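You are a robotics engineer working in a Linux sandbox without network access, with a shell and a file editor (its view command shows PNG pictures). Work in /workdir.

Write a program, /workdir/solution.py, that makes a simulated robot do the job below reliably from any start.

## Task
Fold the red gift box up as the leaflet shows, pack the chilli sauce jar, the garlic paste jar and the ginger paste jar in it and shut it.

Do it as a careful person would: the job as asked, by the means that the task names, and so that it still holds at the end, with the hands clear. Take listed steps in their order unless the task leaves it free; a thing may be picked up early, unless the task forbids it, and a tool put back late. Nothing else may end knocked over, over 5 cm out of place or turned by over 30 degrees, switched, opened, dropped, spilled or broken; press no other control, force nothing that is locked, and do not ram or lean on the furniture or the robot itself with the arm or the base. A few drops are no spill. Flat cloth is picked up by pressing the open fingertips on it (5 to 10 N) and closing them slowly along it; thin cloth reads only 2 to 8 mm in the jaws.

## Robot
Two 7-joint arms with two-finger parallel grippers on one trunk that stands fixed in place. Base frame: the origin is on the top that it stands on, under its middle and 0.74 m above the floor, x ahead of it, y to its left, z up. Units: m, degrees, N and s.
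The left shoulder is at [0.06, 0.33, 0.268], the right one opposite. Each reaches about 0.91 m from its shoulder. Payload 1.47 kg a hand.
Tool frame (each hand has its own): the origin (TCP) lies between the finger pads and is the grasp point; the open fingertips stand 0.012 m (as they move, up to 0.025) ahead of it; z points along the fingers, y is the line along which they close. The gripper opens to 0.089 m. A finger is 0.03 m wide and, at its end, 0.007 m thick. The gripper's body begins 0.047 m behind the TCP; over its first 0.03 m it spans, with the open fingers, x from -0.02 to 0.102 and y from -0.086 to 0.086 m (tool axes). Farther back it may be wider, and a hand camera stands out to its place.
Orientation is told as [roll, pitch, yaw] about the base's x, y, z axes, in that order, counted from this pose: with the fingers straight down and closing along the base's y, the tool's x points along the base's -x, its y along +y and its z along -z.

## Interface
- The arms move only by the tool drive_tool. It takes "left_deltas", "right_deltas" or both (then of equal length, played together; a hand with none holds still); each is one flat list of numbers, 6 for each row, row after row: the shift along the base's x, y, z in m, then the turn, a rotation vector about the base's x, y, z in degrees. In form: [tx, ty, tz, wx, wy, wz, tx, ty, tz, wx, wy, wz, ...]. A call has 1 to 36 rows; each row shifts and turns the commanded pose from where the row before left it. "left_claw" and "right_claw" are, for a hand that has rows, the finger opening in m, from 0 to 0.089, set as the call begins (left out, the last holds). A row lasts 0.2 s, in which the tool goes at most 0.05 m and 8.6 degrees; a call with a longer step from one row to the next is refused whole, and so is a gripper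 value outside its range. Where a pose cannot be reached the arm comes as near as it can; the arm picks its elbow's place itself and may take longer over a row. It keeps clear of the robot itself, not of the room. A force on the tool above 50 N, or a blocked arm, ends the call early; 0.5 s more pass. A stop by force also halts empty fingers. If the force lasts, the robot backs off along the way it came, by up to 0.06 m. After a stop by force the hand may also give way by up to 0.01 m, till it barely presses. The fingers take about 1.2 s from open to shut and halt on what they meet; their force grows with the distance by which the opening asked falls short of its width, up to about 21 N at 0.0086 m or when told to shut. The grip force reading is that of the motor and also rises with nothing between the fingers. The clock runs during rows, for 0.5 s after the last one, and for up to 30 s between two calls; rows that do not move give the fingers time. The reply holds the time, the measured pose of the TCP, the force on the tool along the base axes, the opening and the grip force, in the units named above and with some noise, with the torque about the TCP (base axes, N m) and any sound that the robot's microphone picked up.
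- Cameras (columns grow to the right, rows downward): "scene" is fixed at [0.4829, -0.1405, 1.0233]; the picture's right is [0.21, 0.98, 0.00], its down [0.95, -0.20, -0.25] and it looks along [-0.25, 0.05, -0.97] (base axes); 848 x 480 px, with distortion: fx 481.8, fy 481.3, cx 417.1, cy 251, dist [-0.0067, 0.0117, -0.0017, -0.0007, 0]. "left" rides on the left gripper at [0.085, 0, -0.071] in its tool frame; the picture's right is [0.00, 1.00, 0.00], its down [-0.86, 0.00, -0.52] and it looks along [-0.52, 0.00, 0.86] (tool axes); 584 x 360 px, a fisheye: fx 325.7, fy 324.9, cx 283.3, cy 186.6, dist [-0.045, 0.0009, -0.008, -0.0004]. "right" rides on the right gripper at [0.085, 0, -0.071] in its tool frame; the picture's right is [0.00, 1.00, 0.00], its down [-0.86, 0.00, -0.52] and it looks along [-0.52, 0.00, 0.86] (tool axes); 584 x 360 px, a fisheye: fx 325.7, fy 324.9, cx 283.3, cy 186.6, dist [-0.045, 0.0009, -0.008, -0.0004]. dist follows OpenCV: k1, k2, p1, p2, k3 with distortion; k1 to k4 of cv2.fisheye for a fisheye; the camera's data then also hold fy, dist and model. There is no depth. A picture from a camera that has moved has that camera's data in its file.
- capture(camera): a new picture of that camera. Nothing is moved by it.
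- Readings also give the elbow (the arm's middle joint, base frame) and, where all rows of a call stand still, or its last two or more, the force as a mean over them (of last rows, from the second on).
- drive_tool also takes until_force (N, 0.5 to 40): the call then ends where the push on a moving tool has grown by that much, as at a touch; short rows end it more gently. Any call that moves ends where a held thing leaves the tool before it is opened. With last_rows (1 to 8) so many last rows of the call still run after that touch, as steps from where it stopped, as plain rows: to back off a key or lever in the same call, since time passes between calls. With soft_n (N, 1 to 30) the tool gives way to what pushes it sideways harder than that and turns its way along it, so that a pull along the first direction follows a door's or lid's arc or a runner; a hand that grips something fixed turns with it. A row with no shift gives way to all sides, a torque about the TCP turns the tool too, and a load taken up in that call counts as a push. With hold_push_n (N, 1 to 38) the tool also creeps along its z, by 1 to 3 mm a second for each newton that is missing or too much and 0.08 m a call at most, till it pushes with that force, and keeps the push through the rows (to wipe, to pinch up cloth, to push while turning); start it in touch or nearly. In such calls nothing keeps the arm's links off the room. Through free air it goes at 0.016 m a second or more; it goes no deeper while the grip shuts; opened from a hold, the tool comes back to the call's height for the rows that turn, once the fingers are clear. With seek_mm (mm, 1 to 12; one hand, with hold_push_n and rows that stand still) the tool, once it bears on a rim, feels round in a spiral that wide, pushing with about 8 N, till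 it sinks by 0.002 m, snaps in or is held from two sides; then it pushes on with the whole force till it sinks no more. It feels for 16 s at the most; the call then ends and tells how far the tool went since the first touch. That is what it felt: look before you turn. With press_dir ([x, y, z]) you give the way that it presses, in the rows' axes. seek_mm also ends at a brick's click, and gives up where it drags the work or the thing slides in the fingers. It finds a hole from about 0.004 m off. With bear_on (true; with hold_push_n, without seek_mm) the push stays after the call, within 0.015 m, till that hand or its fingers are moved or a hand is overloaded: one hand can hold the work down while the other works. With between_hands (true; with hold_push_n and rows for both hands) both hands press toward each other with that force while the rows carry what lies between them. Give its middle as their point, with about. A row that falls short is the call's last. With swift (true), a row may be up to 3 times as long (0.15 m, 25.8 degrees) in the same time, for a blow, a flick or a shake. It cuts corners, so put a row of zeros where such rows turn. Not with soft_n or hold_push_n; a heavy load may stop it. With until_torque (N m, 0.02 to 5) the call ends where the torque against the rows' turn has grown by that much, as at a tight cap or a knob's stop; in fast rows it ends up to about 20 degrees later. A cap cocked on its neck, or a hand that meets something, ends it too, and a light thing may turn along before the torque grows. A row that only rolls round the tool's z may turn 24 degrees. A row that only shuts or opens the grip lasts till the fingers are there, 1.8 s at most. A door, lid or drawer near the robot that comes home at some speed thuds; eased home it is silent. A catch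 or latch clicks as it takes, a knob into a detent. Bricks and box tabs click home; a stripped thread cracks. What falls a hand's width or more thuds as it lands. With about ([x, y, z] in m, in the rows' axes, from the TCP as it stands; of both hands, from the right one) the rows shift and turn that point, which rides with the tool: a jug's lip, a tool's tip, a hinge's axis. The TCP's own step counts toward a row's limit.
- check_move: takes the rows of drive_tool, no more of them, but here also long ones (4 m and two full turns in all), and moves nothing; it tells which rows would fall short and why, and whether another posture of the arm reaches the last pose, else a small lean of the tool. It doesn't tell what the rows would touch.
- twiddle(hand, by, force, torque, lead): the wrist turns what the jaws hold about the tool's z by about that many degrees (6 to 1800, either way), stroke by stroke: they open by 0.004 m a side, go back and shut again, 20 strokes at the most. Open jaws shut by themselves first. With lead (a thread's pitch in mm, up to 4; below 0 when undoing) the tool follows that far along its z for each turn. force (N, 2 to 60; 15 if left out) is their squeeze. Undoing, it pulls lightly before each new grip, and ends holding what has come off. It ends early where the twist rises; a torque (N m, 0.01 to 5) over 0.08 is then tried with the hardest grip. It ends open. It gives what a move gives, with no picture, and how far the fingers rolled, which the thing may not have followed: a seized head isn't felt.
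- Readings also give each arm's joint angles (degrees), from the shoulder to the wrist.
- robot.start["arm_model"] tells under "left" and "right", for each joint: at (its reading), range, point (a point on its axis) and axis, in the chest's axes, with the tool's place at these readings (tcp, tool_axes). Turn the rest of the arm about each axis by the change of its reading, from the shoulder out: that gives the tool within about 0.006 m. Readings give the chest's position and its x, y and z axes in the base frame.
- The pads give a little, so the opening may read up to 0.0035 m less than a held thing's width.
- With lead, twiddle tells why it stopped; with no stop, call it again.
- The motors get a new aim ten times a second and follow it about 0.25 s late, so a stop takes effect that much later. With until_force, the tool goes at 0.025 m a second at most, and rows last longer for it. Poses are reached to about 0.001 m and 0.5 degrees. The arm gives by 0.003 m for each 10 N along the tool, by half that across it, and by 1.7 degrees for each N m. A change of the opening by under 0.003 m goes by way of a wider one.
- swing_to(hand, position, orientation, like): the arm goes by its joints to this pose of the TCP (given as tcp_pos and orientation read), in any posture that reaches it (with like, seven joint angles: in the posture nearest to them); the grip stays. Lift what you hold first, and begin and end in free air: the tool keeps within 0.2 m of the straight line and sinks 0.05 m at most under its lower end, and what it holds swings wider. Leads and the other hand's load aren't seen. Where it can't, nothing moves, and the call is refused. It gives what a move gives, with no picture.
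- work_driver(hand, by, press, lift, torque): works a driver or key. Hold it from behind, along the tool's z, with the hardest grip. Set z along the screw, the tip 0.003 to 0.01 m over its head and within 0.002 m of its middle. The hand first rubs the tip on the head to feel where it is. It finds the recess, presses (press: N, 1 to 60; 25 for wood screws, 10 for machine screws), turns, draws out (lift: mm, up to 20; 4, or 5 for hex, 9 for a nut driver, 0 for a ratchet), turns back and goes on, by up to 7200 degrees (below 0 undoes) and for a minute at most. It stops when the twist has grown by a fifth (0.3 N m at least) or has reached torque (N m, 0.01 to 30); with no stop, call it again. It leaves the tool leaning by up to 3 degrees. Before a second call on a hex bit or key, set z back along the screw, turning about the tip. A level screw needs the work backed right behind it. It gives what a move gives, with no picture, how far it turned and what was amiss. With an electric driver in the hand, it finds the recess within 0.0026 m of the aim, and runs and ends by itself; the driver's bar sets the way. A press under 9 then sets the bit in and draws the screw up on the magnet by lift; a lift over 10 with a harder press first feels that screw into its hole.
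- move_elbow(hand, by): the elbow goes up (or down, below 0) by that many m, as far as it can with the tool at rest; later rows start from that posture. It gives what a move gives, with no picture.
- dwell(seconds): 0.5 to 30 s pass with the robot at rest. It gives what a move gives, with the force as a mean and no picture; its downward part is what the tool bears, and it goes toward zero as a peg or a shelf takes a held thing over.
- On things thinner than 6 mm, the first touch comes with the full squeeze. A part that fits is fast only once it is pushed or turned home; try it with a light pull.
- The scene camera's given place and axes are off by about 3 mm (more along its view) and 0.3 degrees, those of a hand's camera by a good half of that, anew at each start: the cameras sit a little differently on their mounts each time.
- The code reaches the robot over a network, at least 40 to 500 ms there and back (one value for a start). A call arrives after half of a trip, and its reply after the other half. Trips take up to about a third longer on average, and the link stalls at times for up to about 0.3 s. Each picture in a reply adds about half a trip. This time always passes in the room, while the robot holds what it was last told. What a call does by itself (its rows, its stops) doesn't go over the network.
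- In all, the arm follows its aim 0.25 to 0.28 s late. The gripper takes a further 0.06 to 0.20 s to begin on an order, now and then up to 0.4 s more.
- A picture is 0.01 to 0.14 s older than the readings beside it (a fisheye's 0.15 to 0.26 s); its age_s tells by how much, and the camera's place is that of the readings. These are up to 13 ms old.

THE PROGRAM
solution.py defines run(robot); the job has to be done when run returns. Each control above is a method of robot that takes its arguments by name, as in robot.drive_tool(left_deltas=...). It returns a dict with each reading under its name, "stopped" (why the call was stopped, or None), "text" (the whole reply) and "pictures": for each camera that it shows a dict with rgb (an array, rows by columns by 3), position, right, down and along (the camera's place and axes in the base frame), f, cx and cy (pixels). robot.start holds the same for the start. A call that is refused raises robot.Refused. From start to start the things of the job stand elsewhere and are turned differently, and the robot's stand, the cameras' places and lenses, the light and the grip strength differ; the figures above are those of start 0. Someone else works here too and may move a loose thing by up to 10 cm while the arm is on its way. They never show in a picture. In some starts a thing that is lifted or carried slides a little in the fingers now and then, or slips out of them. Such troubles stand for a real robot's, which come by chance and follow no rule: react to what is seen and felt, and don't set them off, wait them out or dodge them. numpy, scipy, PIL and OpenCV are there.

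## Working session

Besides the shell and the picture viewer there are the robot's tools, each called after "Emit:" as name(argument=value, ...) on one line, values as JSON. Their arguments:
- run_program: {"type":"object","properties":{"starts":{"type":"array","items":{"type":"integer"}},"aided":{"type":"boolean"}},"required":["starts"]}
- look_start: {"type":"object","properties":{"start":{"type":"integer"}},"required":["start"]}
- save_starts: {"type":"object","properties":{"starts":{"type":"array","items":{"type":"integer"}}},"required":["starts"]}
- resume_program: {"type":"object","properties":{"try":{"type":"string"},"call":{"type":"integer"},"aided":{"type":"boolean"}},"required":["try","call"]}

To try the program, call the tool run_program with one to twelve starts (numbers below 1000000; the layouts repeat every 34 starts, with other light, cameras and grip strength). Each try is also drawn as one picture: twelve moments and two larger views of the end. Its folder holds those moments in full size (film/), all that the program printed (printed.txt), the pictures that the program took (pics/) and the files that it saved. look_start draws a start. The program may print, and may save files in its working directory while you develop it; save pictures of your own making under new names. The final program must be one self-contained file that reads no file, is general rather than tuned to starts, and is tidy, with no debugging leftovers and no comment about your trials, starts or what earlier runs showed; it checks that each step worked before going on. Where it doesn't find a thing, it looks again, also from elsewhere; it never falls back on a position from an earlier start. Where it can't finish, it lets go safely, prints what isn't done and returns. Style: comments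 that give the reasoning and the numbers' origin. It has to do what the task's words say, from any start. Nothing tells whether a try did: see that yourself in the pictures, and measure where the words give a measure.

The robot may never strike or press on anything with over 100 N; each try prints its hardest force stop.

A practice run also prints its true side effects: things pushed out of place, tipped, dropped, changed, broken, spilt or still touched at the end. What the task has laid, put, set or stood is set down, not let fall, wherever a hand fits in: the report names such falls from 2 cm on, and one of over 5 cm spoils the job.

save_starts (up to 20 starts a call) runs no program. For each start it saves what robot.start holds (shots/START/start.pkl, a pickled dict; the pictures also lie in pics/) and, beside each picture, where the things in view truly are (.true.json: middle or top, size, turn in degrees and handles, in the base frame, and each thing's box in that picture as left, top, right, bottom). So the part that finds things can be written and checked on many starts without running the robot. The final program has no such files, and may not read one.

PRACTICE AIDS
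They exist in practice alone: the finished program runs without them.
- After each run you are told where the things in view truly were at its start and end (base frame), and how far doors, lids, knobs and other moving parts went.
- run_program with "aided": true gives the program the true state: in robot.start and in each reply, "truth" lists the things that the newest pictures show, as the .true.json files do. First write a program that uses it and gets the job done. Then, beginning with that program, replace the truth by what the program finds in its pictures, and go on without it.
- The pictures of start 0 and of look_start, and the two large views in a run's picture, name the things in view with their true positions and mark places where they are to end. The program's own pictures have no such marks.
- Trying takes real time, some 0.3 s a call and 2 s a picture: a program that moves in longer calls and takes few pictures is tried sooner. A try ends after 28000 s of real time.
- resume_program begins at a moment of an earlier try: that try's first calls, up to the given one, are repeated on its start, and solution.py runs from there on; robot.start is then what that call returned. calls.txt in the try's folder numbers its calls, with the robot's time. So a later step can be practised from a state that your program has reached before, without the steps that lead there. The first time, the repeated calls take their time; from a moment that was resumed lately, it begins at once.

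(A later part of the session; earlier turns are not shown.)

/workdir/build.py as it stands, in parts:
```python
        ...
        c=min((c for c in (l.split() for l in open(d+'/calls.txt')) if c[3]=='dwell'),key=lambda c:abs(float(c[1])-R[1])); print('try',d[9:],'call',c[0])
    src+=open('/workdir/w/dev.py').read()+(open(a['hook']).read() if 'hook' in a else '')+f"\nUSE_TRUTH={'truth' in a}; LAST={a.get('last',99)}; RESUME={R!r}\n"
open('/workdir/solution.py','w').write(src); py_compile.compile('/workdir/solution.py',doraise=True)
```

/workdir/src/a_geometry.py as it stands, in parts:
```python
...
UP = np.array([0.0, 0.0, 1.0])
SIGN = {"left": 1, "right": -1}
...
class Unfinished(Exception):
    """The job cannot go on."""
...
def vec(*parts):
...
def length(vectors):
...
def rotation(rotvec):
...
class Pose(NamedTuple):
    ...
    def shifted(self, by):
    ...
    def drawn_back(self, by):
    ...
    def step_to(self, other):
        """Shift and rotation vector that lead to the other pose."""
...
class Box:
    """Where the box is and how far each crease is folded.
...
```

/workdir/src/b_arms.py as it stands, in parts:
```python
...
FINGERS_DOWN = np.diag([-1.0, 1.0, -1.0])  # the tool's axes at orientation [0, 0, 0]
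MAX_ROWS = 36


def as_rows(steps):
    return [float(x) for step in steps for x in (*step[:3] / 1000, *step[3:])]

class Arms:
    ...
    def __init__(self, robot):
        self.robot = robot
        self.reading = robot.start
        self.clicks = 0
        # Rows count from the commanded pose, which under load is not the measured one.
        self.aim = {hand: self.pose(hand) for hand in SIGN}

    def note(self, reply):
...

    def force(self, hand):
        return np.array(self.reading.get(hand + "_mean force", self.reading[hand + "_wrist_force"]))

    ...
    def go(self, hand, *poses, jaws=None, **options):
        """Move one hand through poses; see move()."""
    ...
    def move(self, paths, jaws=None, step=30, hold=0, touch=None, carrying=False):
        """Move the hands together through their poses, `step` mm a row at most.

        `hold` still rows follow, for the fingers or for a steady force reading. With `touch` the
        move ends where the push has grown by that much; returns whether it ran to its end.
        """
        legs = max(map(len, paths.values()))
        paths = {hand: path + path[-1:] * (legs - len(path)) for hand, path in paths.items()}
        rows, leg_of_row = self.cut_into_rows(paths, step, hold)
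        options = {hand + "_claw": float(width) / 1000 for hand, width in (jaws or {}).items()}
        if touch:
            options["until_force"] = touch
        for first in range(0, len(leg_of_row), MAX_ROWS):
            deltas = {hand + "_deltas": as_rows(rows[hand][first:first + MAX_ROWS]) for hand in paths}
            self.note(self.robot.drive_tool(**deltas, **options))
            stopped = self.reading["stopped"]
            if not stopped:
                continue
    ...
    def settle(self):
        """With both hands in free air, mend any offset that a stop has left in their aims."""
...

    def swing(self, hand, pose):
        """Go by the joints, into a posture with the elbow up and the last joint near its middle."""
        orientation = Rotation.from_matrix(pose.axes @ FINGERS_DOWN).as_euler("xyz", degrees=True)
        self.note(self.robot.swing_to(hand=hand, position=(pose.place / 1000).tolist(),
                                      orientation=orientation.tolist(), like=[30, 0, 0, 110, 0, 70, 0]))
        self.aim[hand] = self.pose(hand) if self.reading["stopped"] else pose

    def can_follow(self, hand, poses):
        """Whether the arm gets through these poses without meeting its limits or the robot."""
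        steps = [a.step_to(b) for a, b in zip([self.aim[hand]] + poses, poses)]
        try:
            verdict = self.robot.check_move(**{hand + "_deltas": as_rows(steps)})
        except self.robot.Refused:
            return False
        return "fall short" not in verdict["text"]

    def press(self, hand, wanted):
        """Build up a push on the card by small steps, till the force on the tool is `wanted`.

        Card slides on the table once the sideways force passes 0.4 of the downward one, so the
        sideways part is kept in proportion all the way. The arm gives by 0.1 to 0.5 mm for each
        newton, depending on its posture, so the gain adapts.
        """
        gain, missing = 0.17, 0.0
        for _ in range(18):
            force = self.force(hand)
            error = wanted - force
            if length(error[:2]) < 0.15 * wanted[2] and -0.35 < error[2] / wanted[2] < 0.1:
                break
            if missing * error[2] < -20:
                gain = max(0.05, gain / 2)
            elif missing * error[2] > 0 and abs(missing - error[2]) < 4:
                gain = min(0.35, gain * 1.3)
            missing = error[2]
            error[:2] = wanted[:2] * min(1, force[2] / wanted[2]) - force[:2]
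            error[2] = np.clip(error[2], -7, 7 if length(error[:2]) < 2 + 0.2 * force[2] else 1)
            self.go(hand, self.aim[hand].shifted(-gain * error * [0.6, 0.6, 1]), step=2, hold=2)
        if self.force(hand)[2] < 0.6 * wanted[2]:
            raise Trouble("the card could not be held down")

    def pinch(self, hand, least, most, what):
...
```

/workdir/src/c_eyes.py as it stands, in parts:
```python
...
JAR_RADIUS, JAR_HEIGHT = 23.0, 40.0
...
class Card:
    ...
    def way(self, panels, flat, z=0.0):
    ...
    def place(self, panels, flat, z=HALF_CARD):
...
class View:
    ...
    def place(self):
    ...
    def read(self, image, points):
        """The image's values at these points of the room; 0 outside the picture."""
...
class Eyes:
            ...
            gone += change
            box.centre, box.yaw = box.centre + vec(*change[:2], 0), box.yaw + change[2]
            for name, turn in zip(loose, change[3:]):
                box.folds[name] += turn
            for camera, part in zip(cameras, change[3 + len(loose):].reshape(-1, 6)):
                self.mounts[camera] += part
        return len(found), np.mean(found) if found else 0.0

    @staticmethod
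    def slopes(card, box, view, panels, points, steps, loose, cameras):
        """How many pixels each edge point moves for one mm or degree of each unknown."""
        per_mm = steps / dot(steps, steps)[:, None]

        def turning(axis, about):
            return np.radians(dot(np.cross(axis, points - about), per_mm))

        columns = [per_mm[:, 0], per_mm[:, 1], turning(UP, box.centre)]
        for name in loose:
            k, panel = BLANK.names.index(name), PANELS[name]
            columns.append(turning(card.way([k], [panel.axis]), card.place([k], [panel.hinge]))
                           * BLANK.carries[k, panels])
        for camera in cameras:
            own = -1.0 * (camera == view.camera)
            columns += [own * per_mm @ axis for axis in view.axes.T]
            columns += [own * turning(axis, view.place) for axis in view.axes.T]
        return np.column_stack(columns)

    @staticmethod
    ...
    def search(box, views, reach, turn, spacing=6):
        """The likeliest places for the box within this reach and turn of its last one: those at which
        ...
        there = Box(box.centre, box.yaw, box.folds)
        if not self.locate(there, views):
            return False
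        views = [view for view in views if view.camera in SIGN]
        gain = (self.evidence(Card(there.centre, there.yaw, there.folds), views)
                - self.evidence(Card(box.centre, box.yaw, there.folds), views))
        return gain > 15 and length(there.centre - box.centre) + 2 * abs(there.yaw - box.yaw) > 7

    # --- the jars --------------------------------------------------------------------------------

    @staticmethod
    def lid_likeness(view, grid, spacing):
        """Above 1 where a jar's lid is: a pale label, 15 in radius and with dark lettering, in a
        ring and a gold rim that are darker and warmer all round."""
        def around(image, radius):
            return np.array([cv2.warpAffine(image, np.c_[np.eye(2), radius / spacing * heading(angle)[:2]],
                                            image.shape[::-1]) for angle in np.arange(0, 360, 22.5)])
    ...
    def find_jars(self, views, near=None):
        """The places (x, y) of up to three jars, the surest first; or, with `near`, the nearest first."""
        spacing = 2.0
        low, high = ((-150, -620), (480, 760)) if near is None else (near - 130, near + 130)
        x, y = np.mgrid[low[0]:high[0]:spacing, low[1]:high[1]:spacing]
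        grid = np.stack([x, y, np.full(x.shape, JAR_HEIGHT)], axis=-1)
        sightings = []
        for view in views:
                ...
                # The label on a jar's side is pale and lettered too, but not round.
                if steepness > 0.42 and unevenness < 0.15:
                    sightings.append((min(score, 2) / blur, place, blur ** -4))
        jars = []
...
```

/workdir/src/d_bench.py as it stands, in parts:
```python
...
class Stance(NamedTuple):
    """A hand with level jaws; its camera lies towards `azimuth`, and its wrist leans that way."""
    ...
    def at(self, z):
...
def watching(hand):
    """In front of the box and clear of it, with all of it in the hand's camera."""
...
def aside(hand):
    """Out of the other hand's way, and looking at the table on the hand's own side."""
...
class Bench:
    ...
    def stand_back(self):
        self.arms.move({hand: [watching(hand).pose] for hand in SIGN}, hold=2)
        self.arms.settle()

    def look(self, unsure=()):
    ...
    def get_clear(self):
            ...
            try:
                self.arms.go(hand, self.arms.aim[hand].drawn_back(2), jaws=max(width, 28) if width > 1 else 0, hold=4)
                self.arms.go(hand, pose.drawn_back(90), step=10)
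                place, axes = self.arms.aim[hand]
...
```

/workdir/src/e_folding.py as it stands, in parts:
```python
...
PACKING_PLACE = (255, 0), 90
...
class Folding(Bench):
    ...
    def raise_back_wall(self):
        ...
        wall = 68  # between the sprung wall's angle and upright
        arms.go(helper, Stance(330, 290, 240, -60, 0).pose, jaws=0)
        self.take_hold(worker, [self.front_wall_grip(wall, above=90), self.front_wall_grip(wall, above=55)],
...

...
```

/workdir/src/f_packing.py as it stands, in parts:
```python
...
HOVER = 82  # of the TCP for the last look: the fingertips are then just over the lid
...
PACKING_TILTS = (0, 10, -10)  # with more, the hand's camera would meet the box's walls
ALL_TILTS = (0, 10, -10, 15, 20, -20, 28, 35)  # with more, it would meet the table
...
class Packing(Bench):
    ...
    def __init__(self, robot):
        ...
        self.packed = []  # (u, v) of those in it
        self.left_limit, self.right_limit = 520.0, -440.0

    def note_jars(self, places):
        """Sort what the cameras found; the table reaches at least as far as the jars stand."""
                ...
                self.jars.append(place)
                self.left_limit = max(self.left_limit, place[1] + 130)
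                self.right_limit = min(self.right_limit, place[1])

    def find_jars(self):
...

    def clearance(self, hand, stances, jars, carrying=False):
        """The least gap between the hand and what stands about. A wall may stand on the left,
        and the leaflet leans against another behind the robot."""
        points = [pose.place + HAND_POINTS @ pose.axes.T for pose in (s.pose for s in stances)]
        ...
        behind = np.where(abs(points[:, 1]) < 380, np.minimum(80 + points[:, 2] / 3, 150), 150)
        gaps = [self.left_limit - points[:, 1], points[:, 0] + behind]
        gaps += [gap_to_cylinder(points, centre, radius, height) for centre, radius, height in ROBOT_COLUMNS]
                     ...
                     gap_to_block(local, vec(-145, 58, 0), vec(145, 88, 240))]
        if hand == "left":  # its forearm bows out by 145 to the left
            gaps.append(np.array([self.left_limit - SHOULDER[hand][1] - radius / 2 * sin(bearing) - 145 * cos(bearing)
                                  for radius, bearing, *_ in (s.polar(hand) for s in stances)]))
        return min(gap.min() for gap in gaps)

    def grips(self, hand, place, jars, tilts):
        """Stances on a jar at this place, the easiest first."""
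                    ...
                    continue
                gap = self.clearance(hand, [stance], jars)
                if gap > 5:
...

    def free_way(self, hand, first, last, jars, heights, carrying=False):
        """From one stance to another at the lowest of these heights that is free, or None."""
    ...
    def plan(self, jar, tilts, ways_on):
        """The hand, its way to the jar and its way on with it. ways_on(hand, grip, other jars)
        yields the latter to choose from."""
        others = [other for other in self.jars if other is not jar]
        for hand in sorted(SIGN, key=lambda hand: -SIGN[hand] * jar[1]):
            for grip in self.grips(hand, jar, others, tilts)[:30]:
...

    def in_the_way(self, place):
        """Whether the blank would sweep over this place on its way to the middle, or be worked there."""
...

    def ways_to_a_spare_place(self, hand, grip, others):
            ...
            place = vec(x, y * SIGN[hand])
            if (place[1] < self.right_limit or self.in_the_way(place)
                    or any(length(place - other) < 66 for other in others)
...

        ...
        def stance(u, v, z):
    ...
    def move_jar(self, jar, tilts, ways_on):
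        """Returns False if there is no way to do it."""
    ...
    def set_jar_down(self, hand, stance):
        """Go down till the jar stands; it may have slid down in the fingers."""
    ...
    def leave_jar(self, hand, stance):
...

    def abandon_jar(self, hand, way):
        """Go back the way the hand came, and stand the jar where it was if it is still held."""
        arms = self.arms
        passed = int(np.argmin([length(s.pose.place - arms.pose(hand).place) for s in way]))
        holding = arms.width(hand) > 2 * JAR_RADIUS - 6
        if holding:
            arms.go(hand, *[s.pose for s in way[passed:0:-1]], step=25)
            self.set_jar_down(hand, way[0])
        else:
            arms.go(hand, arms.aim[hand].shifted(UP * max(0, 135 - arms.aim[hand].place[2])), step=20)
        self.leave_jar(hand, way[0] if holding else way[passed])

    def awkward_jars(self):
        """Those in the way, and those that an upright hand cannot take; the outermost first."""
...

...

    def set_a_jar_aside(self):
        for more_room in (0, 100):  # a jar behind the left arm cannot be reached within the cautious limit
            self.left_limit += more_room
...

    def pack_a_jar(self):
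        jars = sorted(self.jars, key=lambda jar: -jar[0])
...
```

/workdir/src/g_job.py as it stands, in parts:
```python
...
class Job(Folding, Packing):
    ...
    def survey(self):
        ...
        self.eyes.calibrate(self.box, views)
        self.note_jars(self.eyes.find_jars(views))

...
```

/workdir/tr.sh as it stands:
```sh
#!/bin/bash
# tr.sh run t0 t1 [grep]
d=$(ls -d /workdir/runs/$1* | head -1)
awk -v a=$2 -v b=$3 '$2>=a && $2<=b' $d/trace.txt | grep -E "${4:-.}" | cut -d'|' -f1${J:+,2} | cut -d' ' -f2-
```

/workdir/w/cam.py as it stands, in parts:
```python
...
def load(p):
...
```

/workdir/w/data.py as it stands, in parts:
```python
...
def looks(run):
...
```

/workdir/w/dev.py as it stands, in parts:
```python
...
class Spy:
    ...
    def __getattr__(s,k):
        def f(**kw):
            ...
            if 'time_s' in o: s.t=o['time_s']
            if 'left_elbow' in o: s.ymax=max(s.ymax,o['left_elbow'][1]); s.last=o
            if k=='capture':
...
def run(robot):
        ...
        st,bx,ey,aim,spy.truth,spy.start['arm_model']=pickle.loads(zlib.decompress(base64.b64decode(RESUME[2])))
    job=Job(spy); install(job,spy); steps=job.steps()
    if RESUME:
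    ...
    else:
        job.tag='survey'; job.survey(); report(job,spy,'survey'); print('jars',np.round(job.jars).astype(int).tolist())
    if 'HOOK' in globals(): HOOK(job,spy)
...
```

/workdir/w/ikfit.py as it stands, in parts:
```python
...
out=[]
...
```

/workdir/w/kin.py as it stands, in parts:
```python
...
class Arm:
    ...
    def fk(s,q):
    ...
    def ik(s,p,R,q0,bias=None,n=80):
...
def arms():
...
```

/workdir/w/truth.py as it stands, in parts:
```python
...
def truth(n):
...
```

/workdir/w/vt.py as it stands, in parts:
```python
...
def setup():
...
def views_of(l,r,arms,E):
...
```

View /workdir/w/v.png

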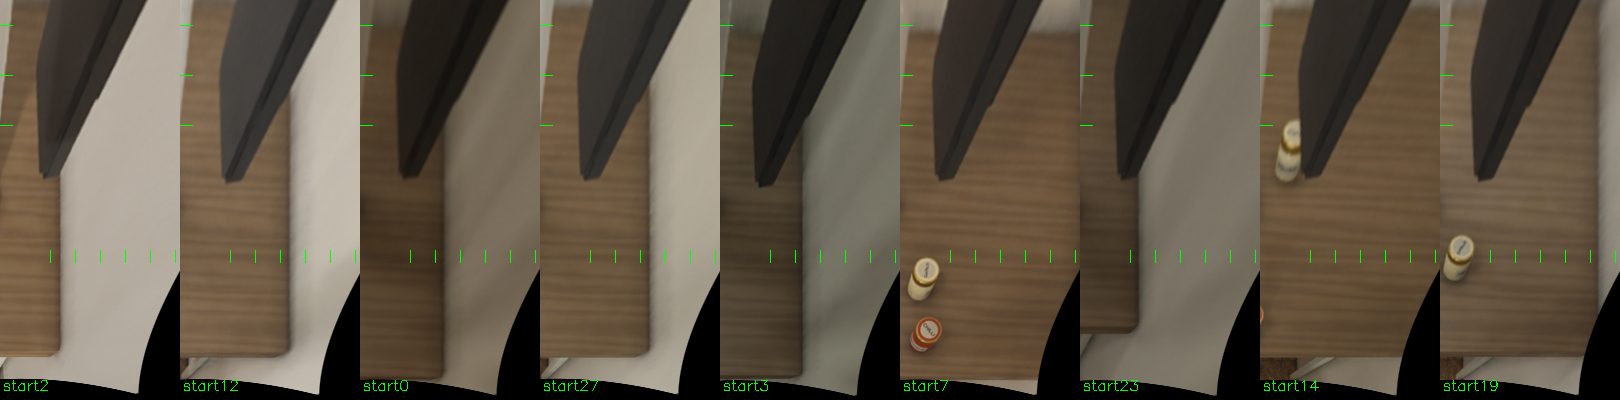

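```bash
cd /workdir
cat > w/chain.py <<'E'
import sys,re,glob; sys.path.insert(0,'/workdir/w')
from kin import *
np.set_printoptions(precision=0,suppress=True,linewidth=200)
A=arms()['left']
def ext(q):
    p,R,P,X=A.fk(q); a=X[3][1]; return P[3][1]*1000+max(130*a,-60*a)+58*np.sqrt(1-a*a),P[3][0]*1000
def sim(q,p1,R1):
    p0,R0,_,_=A.fk(q); rv=Rot.from_matrix(R1@R0.T).as_rotvec(); n=int(2+max(np.linalg.norm(p1-p0)/.03,np.linalg.norm(rv)/.12)); out=[]
    for t in list(np.linspace(0,1,n+1)[1:])+[1]:
        p,R,P,X=A.fk(q); e=np.r_[p0+t*(p1-p0)-p,Rot.from_matrix(Rot.from_rotvec(rv*t).as_matrix()@R0@R.T).as_rotvec()]
        J=np.vstack([np.cross(X,p-P).T,X.T]); q=q+np.degrees(np.linalg.lstsq(J,e,rcond=None)[0]); out.append(q)
    return out
L=[(l.split()[1],l.split()[2],np.array(eval(re.search(r'\|\[(.*?)\]',l).group(1)))) for l in open('/workdir/runs/056_start19/trace.txt') if 'L*' in l and float(l.split()[1])>125]
pw,Rw,_,_=A.fk(np.array([21.4,-9.8,2.4,121.7,8.7,80.7,31.2])); res={}
for j3 in (0,15,30):
    qw,_=A.ik(pw,Rw,[20,-10,j3,120,0,80,30],bias=lambda q:np.array([0,0,j3-q[2],0,0,0,0])*3); print(qw,ext(qw)); q=qw
    for t,name,qt in L:
        p,R,_,_=A.fk(qt); Q=sim(q,p,R); q=Q[-1]
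        if 'stand_back' in name: q=qw
        res.setdefault((t,name),[]).append((max(ext(x)[0] for x in Q),min(ext(x)[1] for x in Q),max(x[3] for x in Q),(p*1000).round()))
for (t,name),r in res.items():
    if max(x[0] for x in r)>500 and 'jar' not in name: print(t,name[:30],r[0][3],*[f'| {x[0]:.0f} x{x[1]:.0f} j4 {x[2]:.0f}' for x in r[:3]])
E
python3 w/chain.py
```

```text
[ 24. -10.  -0. 122.   8.  81.  32.] (np.float64(471.63272429021686), np.float64(61.733660031744265))
[  8. -10.  15. 122.  11.  81.  29.] (np.float64(459.1405181059704), np.float64(56.48545746849924))
[ -8. -11.  30. 121.  13.  82.  27.] (np.float64(444.3877499149487), np.float64(50.77212393758629))
202 raise_back_wall<<module> [332. 291. 240.] | 556 x-77 j4 150 | 507 x-88 j4 150 | 462 x-94 j4 150
223 raise_back_wall<<module> [233.  61.  83.] | 573 x-85 j4 168 | 536 x-105 j4 168 | 500 x-123 j4 168
252 raise_back_wall<<module> [300. 251. 219.] | 544 x-107 j4 168 | 518 x-120 j4 168 | 483 x-137 j4 168
260 pin_side_flap<raise_back_wall [255. 250.  84.] | 520 x-108 j4 176 | 489 x-118 j4 175 | 450 x-126 j4 175
262 pin<pin_side_flap [254. 251.  38.] | 513 x-61 j4 178 | 487 x-68 j4 178 | 451 x-79 j4 177
320 unpin<raise_back_wall [264. 261. 134.] | 518 x-109 j4 178 | 486 x-116 j4 178 | 450 x-123 j4 177
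323 stand_back<watch [386. 150. 254.] | 514 x-83 j4 164 | 482 x-91 j4 164 | 441 x-100 j4 163
433 sweep_ear<fold_ears [265. 210.  88.] | 519 x-5 j4 166 | 482 x-10 j4 165 | 456 x-15 j4 165
436 sweep_ear<fold_ears [234. 154.  32.] | 510 x37 j4 168 | 479 x37 j4 168 | 461 x37 j4 168
561 unpin<fold_ears [248. 102. 135.] | 503 x-14 j4 163 | 475 x-36 j4 162 | 442 x-59 j4 162
564 stand_back<watch [385. 148. 256.] | 501 x-8 j4 154 | 473 x-27 j4 154 | 444 x-48 j4 153
601 raise_side_flap<fold_side [275.  83. 134.] | 504 x10 j4 165 | 480 x-7 j4 165 | 456 x-28 j4 164
603 roll_in<fold_side [252. 105. 122.] | 509 x-2 j4 161 | 484 x-22 j4 160 | 456 x-42 j4 159
958 lead_wings_in<shut_lid [211. 153. 199.] | 537 x-108 j4 162 | 488 x-124 j4 161 | 442 x-135 j4 160
962 lead_wings_in<shut_lid [198. 133. 155.] | 538 x-105 j4 168 | 493 x-123 j4 167 | 444 x-136 j4 166
965 lead_wings_in<shut_lid [218. 126. 156.] | 531 x-80 j4 166 | 488 x-100 j4 165 | 440 x-118 j4 164
969 lead_wings_in<shut_lid [254.  87. 149.] | 516 x-40 j4 161 | 478 x-59 j4 160 | 440 x-76 j4 159
981 lead_flap_in<shut_lid [228.  64. 176.] | 559 x-101 j4 172 | 523 x-143 j4 171 | 477 x-184 j4 169
983 lead_flap_in<shut_lid [246.  63. 159.] | 549 x-89 j4 172 | 513 x-131 j4 170 | 465 x-175 j4 168
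1008 lead_flap_in<shut_lid [270.  63. 135.] | 531 x-56 j4 170 | 493 x-97 j4 168 | 443 x-145 j4 167
1015 press_lid_down<shut_lid [276.  60. 126.] | 502 x-13 j4 164 | 467 x-47 j4 163 | 416 x-92 j4 161
```

```bash
cd /workdir
./tr.sh 056_start14 484 556 'roll_in|let_go' | sed 's/<fold_side//' | cut -c1-110; echo; ./tr.sh 056_start7 556 593 'roll_in' | sed 's/<fold_side//' | cut -c1-100
```

```text
499 roll_in L*254,106,125 F0,1,-0 w49.5 R 291,-99,46 F-1,-1,1 w2.9 ey405,-306  
501 roll_in L*254,68,105 F-1,1,4 w50.1 R 291,-99,46 F-0,-1,2 w2.9 ey299,-305  
503 roll_in L*251,57,98 F1,1,2 w50.6 R 291,-99,46 F-0,-1,1 w2.9 ey285,-305  
504 roll_in L*253,58,84 F-0,-0,2 w46.8 R 291,-99,46 F-1,1,0 w2.9 ey276,-306 stopped in row 6 (left hand): the 
506 roll_in L*252,58,76 F1,1,3 w45.9 R 291,-99,46 F-0,-1,0 w3.3 ey273,-306  
507 roll_in L*253,61,67 F-0,-1,0 w54.1 R 291,-99,46 F0,-0,-1 w2.6 ey265,-306 stopped in row 4 (left hand): the
509 roll_in L*253,62,65 F1,-1,2 w40.2 R 291,-99,46 F-0,0,0 w2.6 ey264,-306  
510 roll_in L*254,66,52 F0,-1,3 w32.1 R 291,-99,46 F-0,-0,-0 w2.6 ey259,-306  
513 roll_in L*255,72,55 F-0,2,-2 w19.3 R 291,-100,46 F0,-2,2 w3.2 ey261,-303  
516 roll_in L*256,76,60 F1,2,-4 w10.3 R 291,-99,47 F-1,-2,4 w3.2 ey268,-305  
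518 roll_in L*256,76,41 F1,-1,2 w11.9 R 291,-99,46 F0,1,-0 w2.8 ey257,-305  
519 roll_in L*256,76,40 F-3,0,11 w11.9 R 291,-99,46 F-0,1,-1 w2.8 ey255,-305  
521 roll_in L*257,76,39 F-3,2,16 w11.9 R 291,-99,46 F1,1,-1 w2.8 ey255,-305  
522 roll_in L*257,76,38 F-4,4,21 w12.0 R 291,-99,46 F1,1,-0 w2.8 ey259,-305  
523 roll_in L*257,75,37 F-5,4,23 w12.0 R 291,-99,46 F1,1,-0 w2.8 ey255,-305  
525 roll_in L*258,76,37 F-4,5,24 w9.4 R 292,-100,46 F2,-0,0 w2.8 ey259,-305  
527 roll_in L*256,77,39 F0,-2,1 w9.4 R 291,-99,46 F-1,2,1 w3.2 ey252,-300  
528 roll_in L*255,76,41 F0,-1,-0 w11.6 R 291,-99,46 F-0,1,0 w2.7 ey256,-305  
530 roll_in L*256,76,39 F-3,0,9 w11.9 R 291,-99,46 F0,0,0 w2.7 ey254,-305  
531 roll_in L*257,76,38 F-5,3,15 w11.9 R 291,-99,46 F1,-0,-0 w2.7 ey254,-305  
532 roll_in L*257,76,37 F-5,3,18 w11.6 R 291,-100,46 F1,-0,-1 w2.7 ey254,-305  
533 roll_in L*257,75,37 F-6,5,23 w12.1 R 291,-100,46 F1,-1,-0 w2.7 ey259,-305  
534 roll_in L*258,75,36 F-9,8,29 w12.1 R 291,-100,46 F2,-1,-0 w2.7 ey260,-305  
537 roll_in L*258,75,36 F-7,7,28 w9.3 R 292,-100,46 F2,-3,1 w2.7 ey257,-305  
539 roll_in L*257,77,39 F1,-1,2 w9.3 R 291,-99,46 F-1,1,1 w3.2 ey255,-307  
540 roll_in L*256,76,41 F-0,-0,-0 w11.4 R 291,-99,46 F0,1,0 w2.7 ey257,-307  
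542 roll_in L*256,76,39 F-2,1,8 w11.9 R 291,-99,46 F0,1,0 w2.7 ey257,-307  
543 roll_in L*256,76,38 F-4,2,13 w11.9 R 291,-99,46 F0,0,-0 w2.7 ey259,-307  
544 roll_in L*257,76,38 F-4,4,18 w11.4 R 291,-99,46 F1,0,0 w2.7 ey258,-307  
545 roll_in L*257,75,37 F-6,6,23 w11.8 R 291,-100,46 F1,-1,-0 w2.7 ey256,-307  
546 roll_in L*257,75,37 F-8,7,27 w11.8 R 291,-100,46 F2,-1,0 w2.7 ey258,-307  
547 roll_in L*257,75,36 F-8,8,30 w11.8 R 291,-100,46 F1,-2,-0 w2.7 ey259,-307  
548 roll_in L*258,75,36 F-10,8,35 w11.8 R 291,-100,46 F2,-2,-0 w2.7 ey260,-307  
551 roll_in L*258,76,36 F-7,9,33 w9.3 R 292,-100,47 F3,-3,1 w2.7 ey255,-307  
553 roll_in L*257,76,39 F1,0,2 w9.3 R 291,-99,47 F-0,-1,2 w3.1 ey257,-307  
555 let_go_of_wall L*255,76,39 F-2,0,5 w32.3 R 291,-99,46 F-0,0,1 w2.8 ey256,-307  
556 let_go_of_wall L*291,70,115 F-0,0,-0 w32.3 R 291,-99,46 F0,0,2 w2.8 ey281,-307  

557 roll_in L*253,75,43 F-0,-2,5 w13.0 R 290,-98,48 F0,1,-0 w3.3 ey273,-307  
559 roll_in L*254,75,39 F-2,-2,7 w13.0 R 290,-98,48 F1,1,-0 w3.3 ey273,-307  
560 roll_in L*254,75,39 F-2,-0,14 w13.0 R 290,-98,48 F1,2,-0 w3.3 ey271,-307  
562 roll_in L*254,75,38 F-3,-1,17 w13.0 R 290,-98,48 F1,2,-1 w3.3 ey271,-307  
563 roll_in L*255,75,37 F-6,1,23 w13.0 R 290,-98,48 F1,2,-0 w3.3 ey273,-307  
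566 roll_in L*256,76,37 F-6,3,23 w9.7 R 291,-98,48 F2,1,-0 w2.7 ey275,-307  
568 roll_in L*254,76,39 F0,-3,-1 w9.7 R 290,-97,48 F-0,2,0 w3.0 ey270,-308  
569 roll_in L*255,76,42 F0,-1,-1 w12.0 R 290,-98,48 F0,1,0 w2.9 ey273,-308  
571 roll_in L*255,76,39 F-1,-1,7 w12.0 R 290,-98,48 F0,1,-0 w3.3 ey270,-306  
572 roll_in L*255,76,38 F-1,1,9 w11.4 R 290,-98,48 F0,1,-0 w3.3 ey274,-306  
574 roll_in L*255,75,38 F-4,3,14 w11.4 R 290,-98,48 F1,1,-1 w3.3 ey276,-306  
575 roll_in L*256,75,37 F-4,2,19 w11.4 R 290,-98,48 F1,0,-0 w3.3 ey272,-306  
577 roll_in L*256,75,37 F-6,3,23 w11.4 R 290,-98,48 F1,0,-0 w3.3 ey275,-306  
578 roll_in L*257,74,36 F-6,6,28 w12.0 R 290,-98,48 F1,-0,-0 w3.3 ey274,-306  
580 roll_in L*257,74,36 F-7,5,31 w12.0 R 290,-98,48 F1,-1,-0 w3.3 ey274,-306  
582 roll_in L*257,74,36 F-4,7,29 w9.2 R 291,-99,48 F2,-2,-0 w2.5 ey273,-310  
585 roll_in L*255,75,39 F2,-1,2 w9.2 R 290,-98,48 F-2,1,0 w3.2 ey271,-305  
586 roll_in L*254,76,41 F-0,-0,0 w11.4 R 290,-98,48 F0,0,0 w2.8 ey273,-310  
588 roll_in L*254,76,38 F-1,-0,5 w11.4 R 290,-98,48 F-0,-0,-0 w2.8 ey273,-309  
590 roll_in L*254,76,37 F-3,1,10 w11.4 R 290,-98,48 F-0,-0,-0 w2.8 ey273,-309  
591 roll_in L*255,75,37 F-5,1,13 w11.4 R 290,-98,48 F0,0,-0 w2.8 ey273,-309  
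```

```bash
cd /workdir && python3 - <<'E'
def edit(p):
    global s,path
    if path: open(path,'w').write(s)
    path=p and '/workdir/'+p; s=open(path).read() if p else ''
path=None
def rep(a,b):
    global s
    assert s.count(a)==1,(s.count(a),a); s=s.replace(a,b)
def cut(a,b,new):
    global s
    i=s.index(a); j=s.index(b,i); s=s[:i]+new+s[j:]
edit('src/b_arms.py')
rep('''MAX_ROWS = 36
''','''MAX_ROWS = 36
# Joint angles with the hand over the table's front. The last joint is near its middle, and the left
# elbow is turned inward by the third one, since a wall may stand only 200 beside that shoulder.
POSTURE = {"left": [-8, -11, 30, 121, 13, 82, 27], "right": [22, -10, 2, 122, 9, 81, 31]}
''')
rep('''    def force(self, hand):''','''    def joints(self, hand):
        return np.array(self.reading[hand + "_joint angles"])

    def force(self, hand):''')
cut('    def swing(','    def press(','''    def swing(self, hand, pose):
        """Go by the joints, into the arm's usual posture."""
        orientation = Rotation.from_matrix(pose.axes @ FINGERS_DOWN).as_euler("xyz", degrees=True)
        self.note(self.robot.swing_to(hand=hand, position=(pose.place / 1000).tolist(),
                                      orientation=orientation.tolist(), like=POSTURE[hand]))
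        self.aim[hand] = self.pose(hand) if self.reading["stopped"] else pose

    def skeleton(self, hand, angles):
        """A point on each joint's axis, the axes, and the tool's pose at these joint angles."""
        model = self.robot.start["arm_model"][hand]
        turn, shift, points, axes = np.eye(3), 1000 * vec(*self.reading["chest position"]), [], []
        for point, axis, angle in zip(1000 * np.array(model["point"]), np.array(model["axis"]), angles - model["at"]):
            points.append(turn @ point + shift)
            axes.append(turn @ axis)
            turn = turn @ rotation(axis * angle)
            shift = points[-1] - turn @ point
        tool = Pose(turn @ (1000 * vec(*model["tcp"])) + shift, turn @ np.array(model["tool_axes"]).T)
        return np.array(points), np.array(axes), tool

    def elbows(self, hand, poses):
        """How far the elbow is bent, and how far to the left it reaches, all along a way. The robot
        takes the least joint motion for each small step, and so does this."""
        angles = self.joints(hand)
        for pose in poses:
            for share in (1 / 4, 1 / 3, 1 / 2, 1, 1):
                points, axes, tool = self.skeleton(hand, angles)
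                # The forearm's end is a drum on the elbow's axis, 58 in radius and 130 out.
                yield angles[3], points[3, 1] + 130 * abs(axes[3, 1]) + 58 * length(axes[3, [0, 2]])
                slopes = np.hstack([np.radians(np.cross(axes, tool.place - points)), axes]).T
                angles = angles + np.linalg.lstsq(slopes, share * tool.step_to(pose), rcond=None)[0]

    def can_follow(self, hand, poses, wall):
        """Whether the arm gets through these poses without meeting its limits, the robot or the wall.
        Near the elbow's end at 181 the arm would swing it aside, and nobody could tell how far."""
        if any(bend > 177 or left > wall - 8 for bend, left in self.elbows(hand, poses)):
            return False
        steps = [a.step_to(b) for a, b in zip([self.aim[hand]] + poses, poses)]
        try:
            verdict = self.robot.check_move(**{hand + "_deltas": as_rows(steps)})
        except self.robot.Refused:
            return False
        return "fall short" not in verdict["text"]

''')
edit('src/d_bench.py')
rep('''        self.arms.settle()
''','''        for hand in SIGN:  # an elbow wanders off as the hand goes its rounds
            if abs(self.arms.joints(hand)[2] - POSTURE[hand][2]) > 10:
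                self.arms.swing(hand, watching(hand).pose)
        self.arms.settle()
''')
edit('src/c_eyes.py')
rep('''    # --- the jars ---''','''    @staticmethod
    def find_left_wall(views):
        """The y of the wall at the table's left end, 13 beyond where the wood's warm colour ends."""
        view = max((view for view in views if view.camera == "left"), key=lambda view: view.place[1])
        x, y = np.mgrid[120:280:4, 440:760:4]
        colours = view.read(view.colours, np.stack([x, y, 0 * x], axis=-1))
        warmth = np.median(colours[..., 0] - colours[..., 2], axis=0)
        pale = warmth < np.median(warmth[:15]) - 0.13
        # With less than 530 there would be no room for the arm itself.
        return max(530, 13 + min(y[0, pale], default=760))

    # --- the jars ---''')
edit('src/f_packing.py')
rep("self.left_limit, self.right_limit = 520.0, -440.0","self.left_wall, self.right_end = 530.0, -440.0")
rep('''                self.left_limit = max(self.left_limit, place[1] + 130)
                self.right_limit = min(self.right_limit, place[1])
''','''                self.right_end = min(self.right_end, place[1])
''')
rep("gaps = [self.left_limit - points[:, 1],","gaps = [self.left_wall - 8 - points[:, 1],")
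rep('''A wall may stand on the left,
        and the leaflet leans against another behind the robot."""''','''The leaflet leans against
        the wall behind the robot."""''')
cut('        if hand == "left":  # its forearm','        return min(gap','')
s=s.replace('def clearance(self, hand, stances','def clearance(self, stances').replace('self.clearance(hand, ','self.clearance(')
rep("place[1] < self.right_limit","place[1] < self.right_end")
cut('        others = [other for other in self.jars if other is not jar]\n        for hand in sorted','    def in_the_way','''        def can_follow(way):
            return self.arms.can_follow(hand, [stance.pose for stance in way], self.left_wall)

        others = [other for other in self.jars if other is not jar]
        for hand in sorted(SIGN, key=lambda hand: -SIGN[hand] * jar[1]):
            for grip in self.grips(hand, jar, others, tilts)[:30]:
                way_to = self.free_way(hand, aside(hand), grip.at(HOVER), self.jars, (130, 200, 275))
                if not way_to or not can_follow(way_to + [grip]):
                    continue
                for way_on in ways_on(hand, grip, others):
                    if way_on and can_follow(way_to + [grip] + way_on + [way_on[-1].at(135)]):
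                        return hand, way_to, way_on
        return None

''')
cut('    def abandon_jar(','    def awkward_jars','''    def abandon_jar(self, hand, way):
        """If the jar is still held, go back the way the hand came and stand it where it was."""
        arms = self.arms
        nearest = int(np.argmin([length(s.pose.place - arms.pose(hand).place) for s in way]))
        if arms.width(hand) < 2 * JAR_RADIUS - 6:
            arms.go(hand, arms.aim[hand].shifted(UP * max(0, 135 - arms.aim[hand].place[2])), step=20)
            self.leave_jar(hand, way[nearest])
            return
        arms.go(hand, *[s.pose for s in way[max(nearest - 1, 0):0:-1]], step=25)
        self.set_jar_down(hand, way[0])
        self.leave_jar(hand, way[0])

''')
cut('        for more_room in','    def pack_a_jar','''        if not any(self.move_jar(jar, ALL_TILTS, self.ways_to_a_spare_place) for jar in self.awkward_jars()):
            raise Unfinished("no way was found to set a jar aside")

''')
edit('src/g_job.py')
rep('''        self.note_jars(self.eyes''','''        self.left_wall = self.eyes.find_left_wall(views)
        self.note_jars(self.eyes''')
edit('src/d_bench.py')
rep('''            try:
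                self.arms.go(hand, self.arms.aim[hand].drawn_back(2)''','''            try:
                if width > 40 and self.arms.jaws[hand] == 0:  # a jar is never let fall
                    self.arms.go(hand, pose.shifted(UP * (30 - pose.place[2])), step=5, touch=4)
                    pose, width = self.arms.pose(hand), 56
                self.arms.go(hand, self.arms.aim[hand].drawn_back(2)''')
edit('src/b_arms.py')
rep('''        self.clicks = 0
''','''        self.clicks = 0
        self.jaws = {hand: self.width(hand) for hand in SIGN}  # the openings last asked for
''')
rep('''        options = {hand + "_claw"''','''        self.jaws.update(jaws or {})
        options = {hand + "_claw"''')
edit('src/c_eyes.py')
rep('''                if steepness > 0.42 and unevenness < 0.15:''','''                if steepness > 0.42 and (unevenness < 0.15 or near is not None):''')
edit('src/e_folding.py')
rep("Stance(330, 290, 240, -60, 0)","Stance(360, 275, 240, -60, 0)")
edit('w/dev.py')
rep("print('jars',np.round(job.jars).astype(int).tolist())","print('jars',np.round(job.jars).astype(int).tolist(),'wall',job.left_wall)")
rep("s.ymax=max(s.ymax,o['left_elbow'][1]); s.last=o","s.last=o; P,X,_=s.job.arms.skeleton('left',np.array(o['left_joint angles'])); s.ymax=max(s.ymax,(P[3,1]+130*abs(X[3,1])+58*length(X[3,[0,2]]))/1000)")
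rep("job=Job(spy);","job=spy.job=Job(spy);")
edit('')
E
cat > w/plan_test.py <<'E'
import sys,pickle,time,glob; sys.path.insert(0,'/workdir/w')
from truth import truth
from cam import load
exec(''.join(open(f).read() for f in sorted(glob.glob('/workdir/src/*.py'))))
class R:
    start=pickle.load(open('/workdir/shots/0/start.pkl','rb')); Refused=KeyError
    def check_move(**k): return {'text':''}
WALL={2:533,23:530,0:581,3:578,12:631,27:631,19:728,7:773,14:773}
for n in ([int(a) for a in sys.argv[1:]] or range(34)):
    T=truth(n); b=T['red gift box']; job=Job(R); job.box=Box(np.array(b['centre'][:2])*1000,b['yaw'])
    job.note_jars([np.array(x['centre'][:2])*1000 for k,x in T.items() if k.endswith('jar')])
    job.left_wall=WALL.get(n,max(530,max(j[1] for j in job.jars)+220))
    job.arms.reading=dict(R.start); job.arms.reading.update({'left_joint angles':[-24,-18,22,127,8,84,8],'right_joint angles':[12,-17,-10,128,0,84,13]})
    out=[]; t=time.time()
    for it in range(6):
        aw=job.awkward_jars()
        if not aw: break
        for jar in aw:
            p=job.plan(jar,ALL_TILTS,job.ways_to_a_spare_place)
            if p:
                g=p[1][-1]; e=p[2][-1]; out.append(f"{p[0][0]}({g.x:.0f},{g.y:.0f} az{g.azimuth:.0f} t{g.tilt:.0f})>({e.x:.0f},{e.y:.0f})")
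                job.jars=[j if j is not jar else vec(e.x,e.y) for j in job.jars]; break
        else:
            out.append('FAIL '+str([(j.round().tolist(),[len(job.grips(h,j,[o for o in job.jars if o is not j],ALL_TILTS)) for h in SIGN]) for j in aw])); break
    job.latched={1,-1}; job.box=Box(*PACKING_PLACE)
    for it in range(5):
        if not job.jars: break
        for jar in sorted(job.jars,key=lambda j:-j[0]):
            p=job.plan(jar,PACKING_TILTS,job.ways_into_the_box)
            if p:
                g=p[1][-1]; e=p[2][-1]; out.append(f"P{p[0][0]}t{g.tilt:.0f}")
                job.jars=[j for j in job.jars if j is not jar]; job.packed.append((job.box.axes.T@(vec(e.x,e.y,0)-job.box.centre))[:2]); break
        else: out.append('PACKFAIL '+str(np.round(job.jars).tolist())); break
    print(n,job.left_wall,*out,f'{time.time()-t:.1f}s',flush=True)
E
python3 w/plan_test.py | grep -E "FAIL|^(2|19|14|23) "; python3 - <<'E'
import sys; sys.path.insert(0,'/workdir/w')
from vt import *
r,arms,E=setup()
for run in '056_start2,053_start12,053_start0,056_start27,056_start3,056_start7,053_start23,056_start14,056_start19'.split(','):
    print(run[4:],E.find_left_wall(views_of(looks(run)[1],r,arms,E)),end='; ')
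E
```

```text
1 530 l(184,200 az315 t15)>(268,345) Prt0 Plt10 PACKFAIL [[22.0, -480.0]] 0.3s
2 533 l(176,149 az300 t10)>(268,345) l(64,182 az300 t28)>(255,415) Plt10 Plt10 Prt0 0.4s
10 530 l(340,157 az330 t10)>(268,345) l(158,197 az300 t15)>(255,415) Plt10 Plt10 PACKFAIL [[171.0, -427.0]] 1.9s
14 773 l(9,-91 az285 t20)>(195,440) l(-13,450 az105 t28)>(268,485) Plt0 Plt0 PACKFAIL [[195.0, 440.0]] 0.5s
19 728 r(64,-205 az75 t28)>(268,-345) r(-5,228 az240 t20)>(255,-415) Prt10 Prt10 PACKFAIL [[187.0, 428.0]] 0.6s
20 530 l(228,235 az330 t10)>(268,345) l(36,223 az285 t35)>(255,415) Plt10 Plt10 PACKFAIL [[226.0, -364.0]] 0.4s
23 530 l(261,125 az315 t10)>(268,345) l(196,246 az300 t20)>(255,415) Plt10 Plt10 Prt10 2.0s
25 560.0 l(19,179 az315 t28)>(255,415) FAIL [([51.0, -228.0], [0, 4])] Plt10 Plt10 PACKFAIL [[51.0, -228.0]] 0.4s
26 688.0 r(209,-179 az45 t10)>(268,-345) Plt0 Prt10 PACKFAIL [[136.0, 468.0]] 0.3s
27 631 l(258,222 az330 t0)>(268,485) l(220,320 az0 t20)>(268,345) Plt0 Plt10 PACKFAIL [[234.0, -360.0]] 0.5s
32 530 l(295,238 az345 t10)>(268,345) l(195,277 az0 t20)>(255,415) Plt10 Plt10 PACKFAIL [[188.0, -426.0]] 1.6s
start2 533; start12 629; start0 581; start27 633; start3 577; start7 769; start23 530; start14 765; start19 729; 
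```

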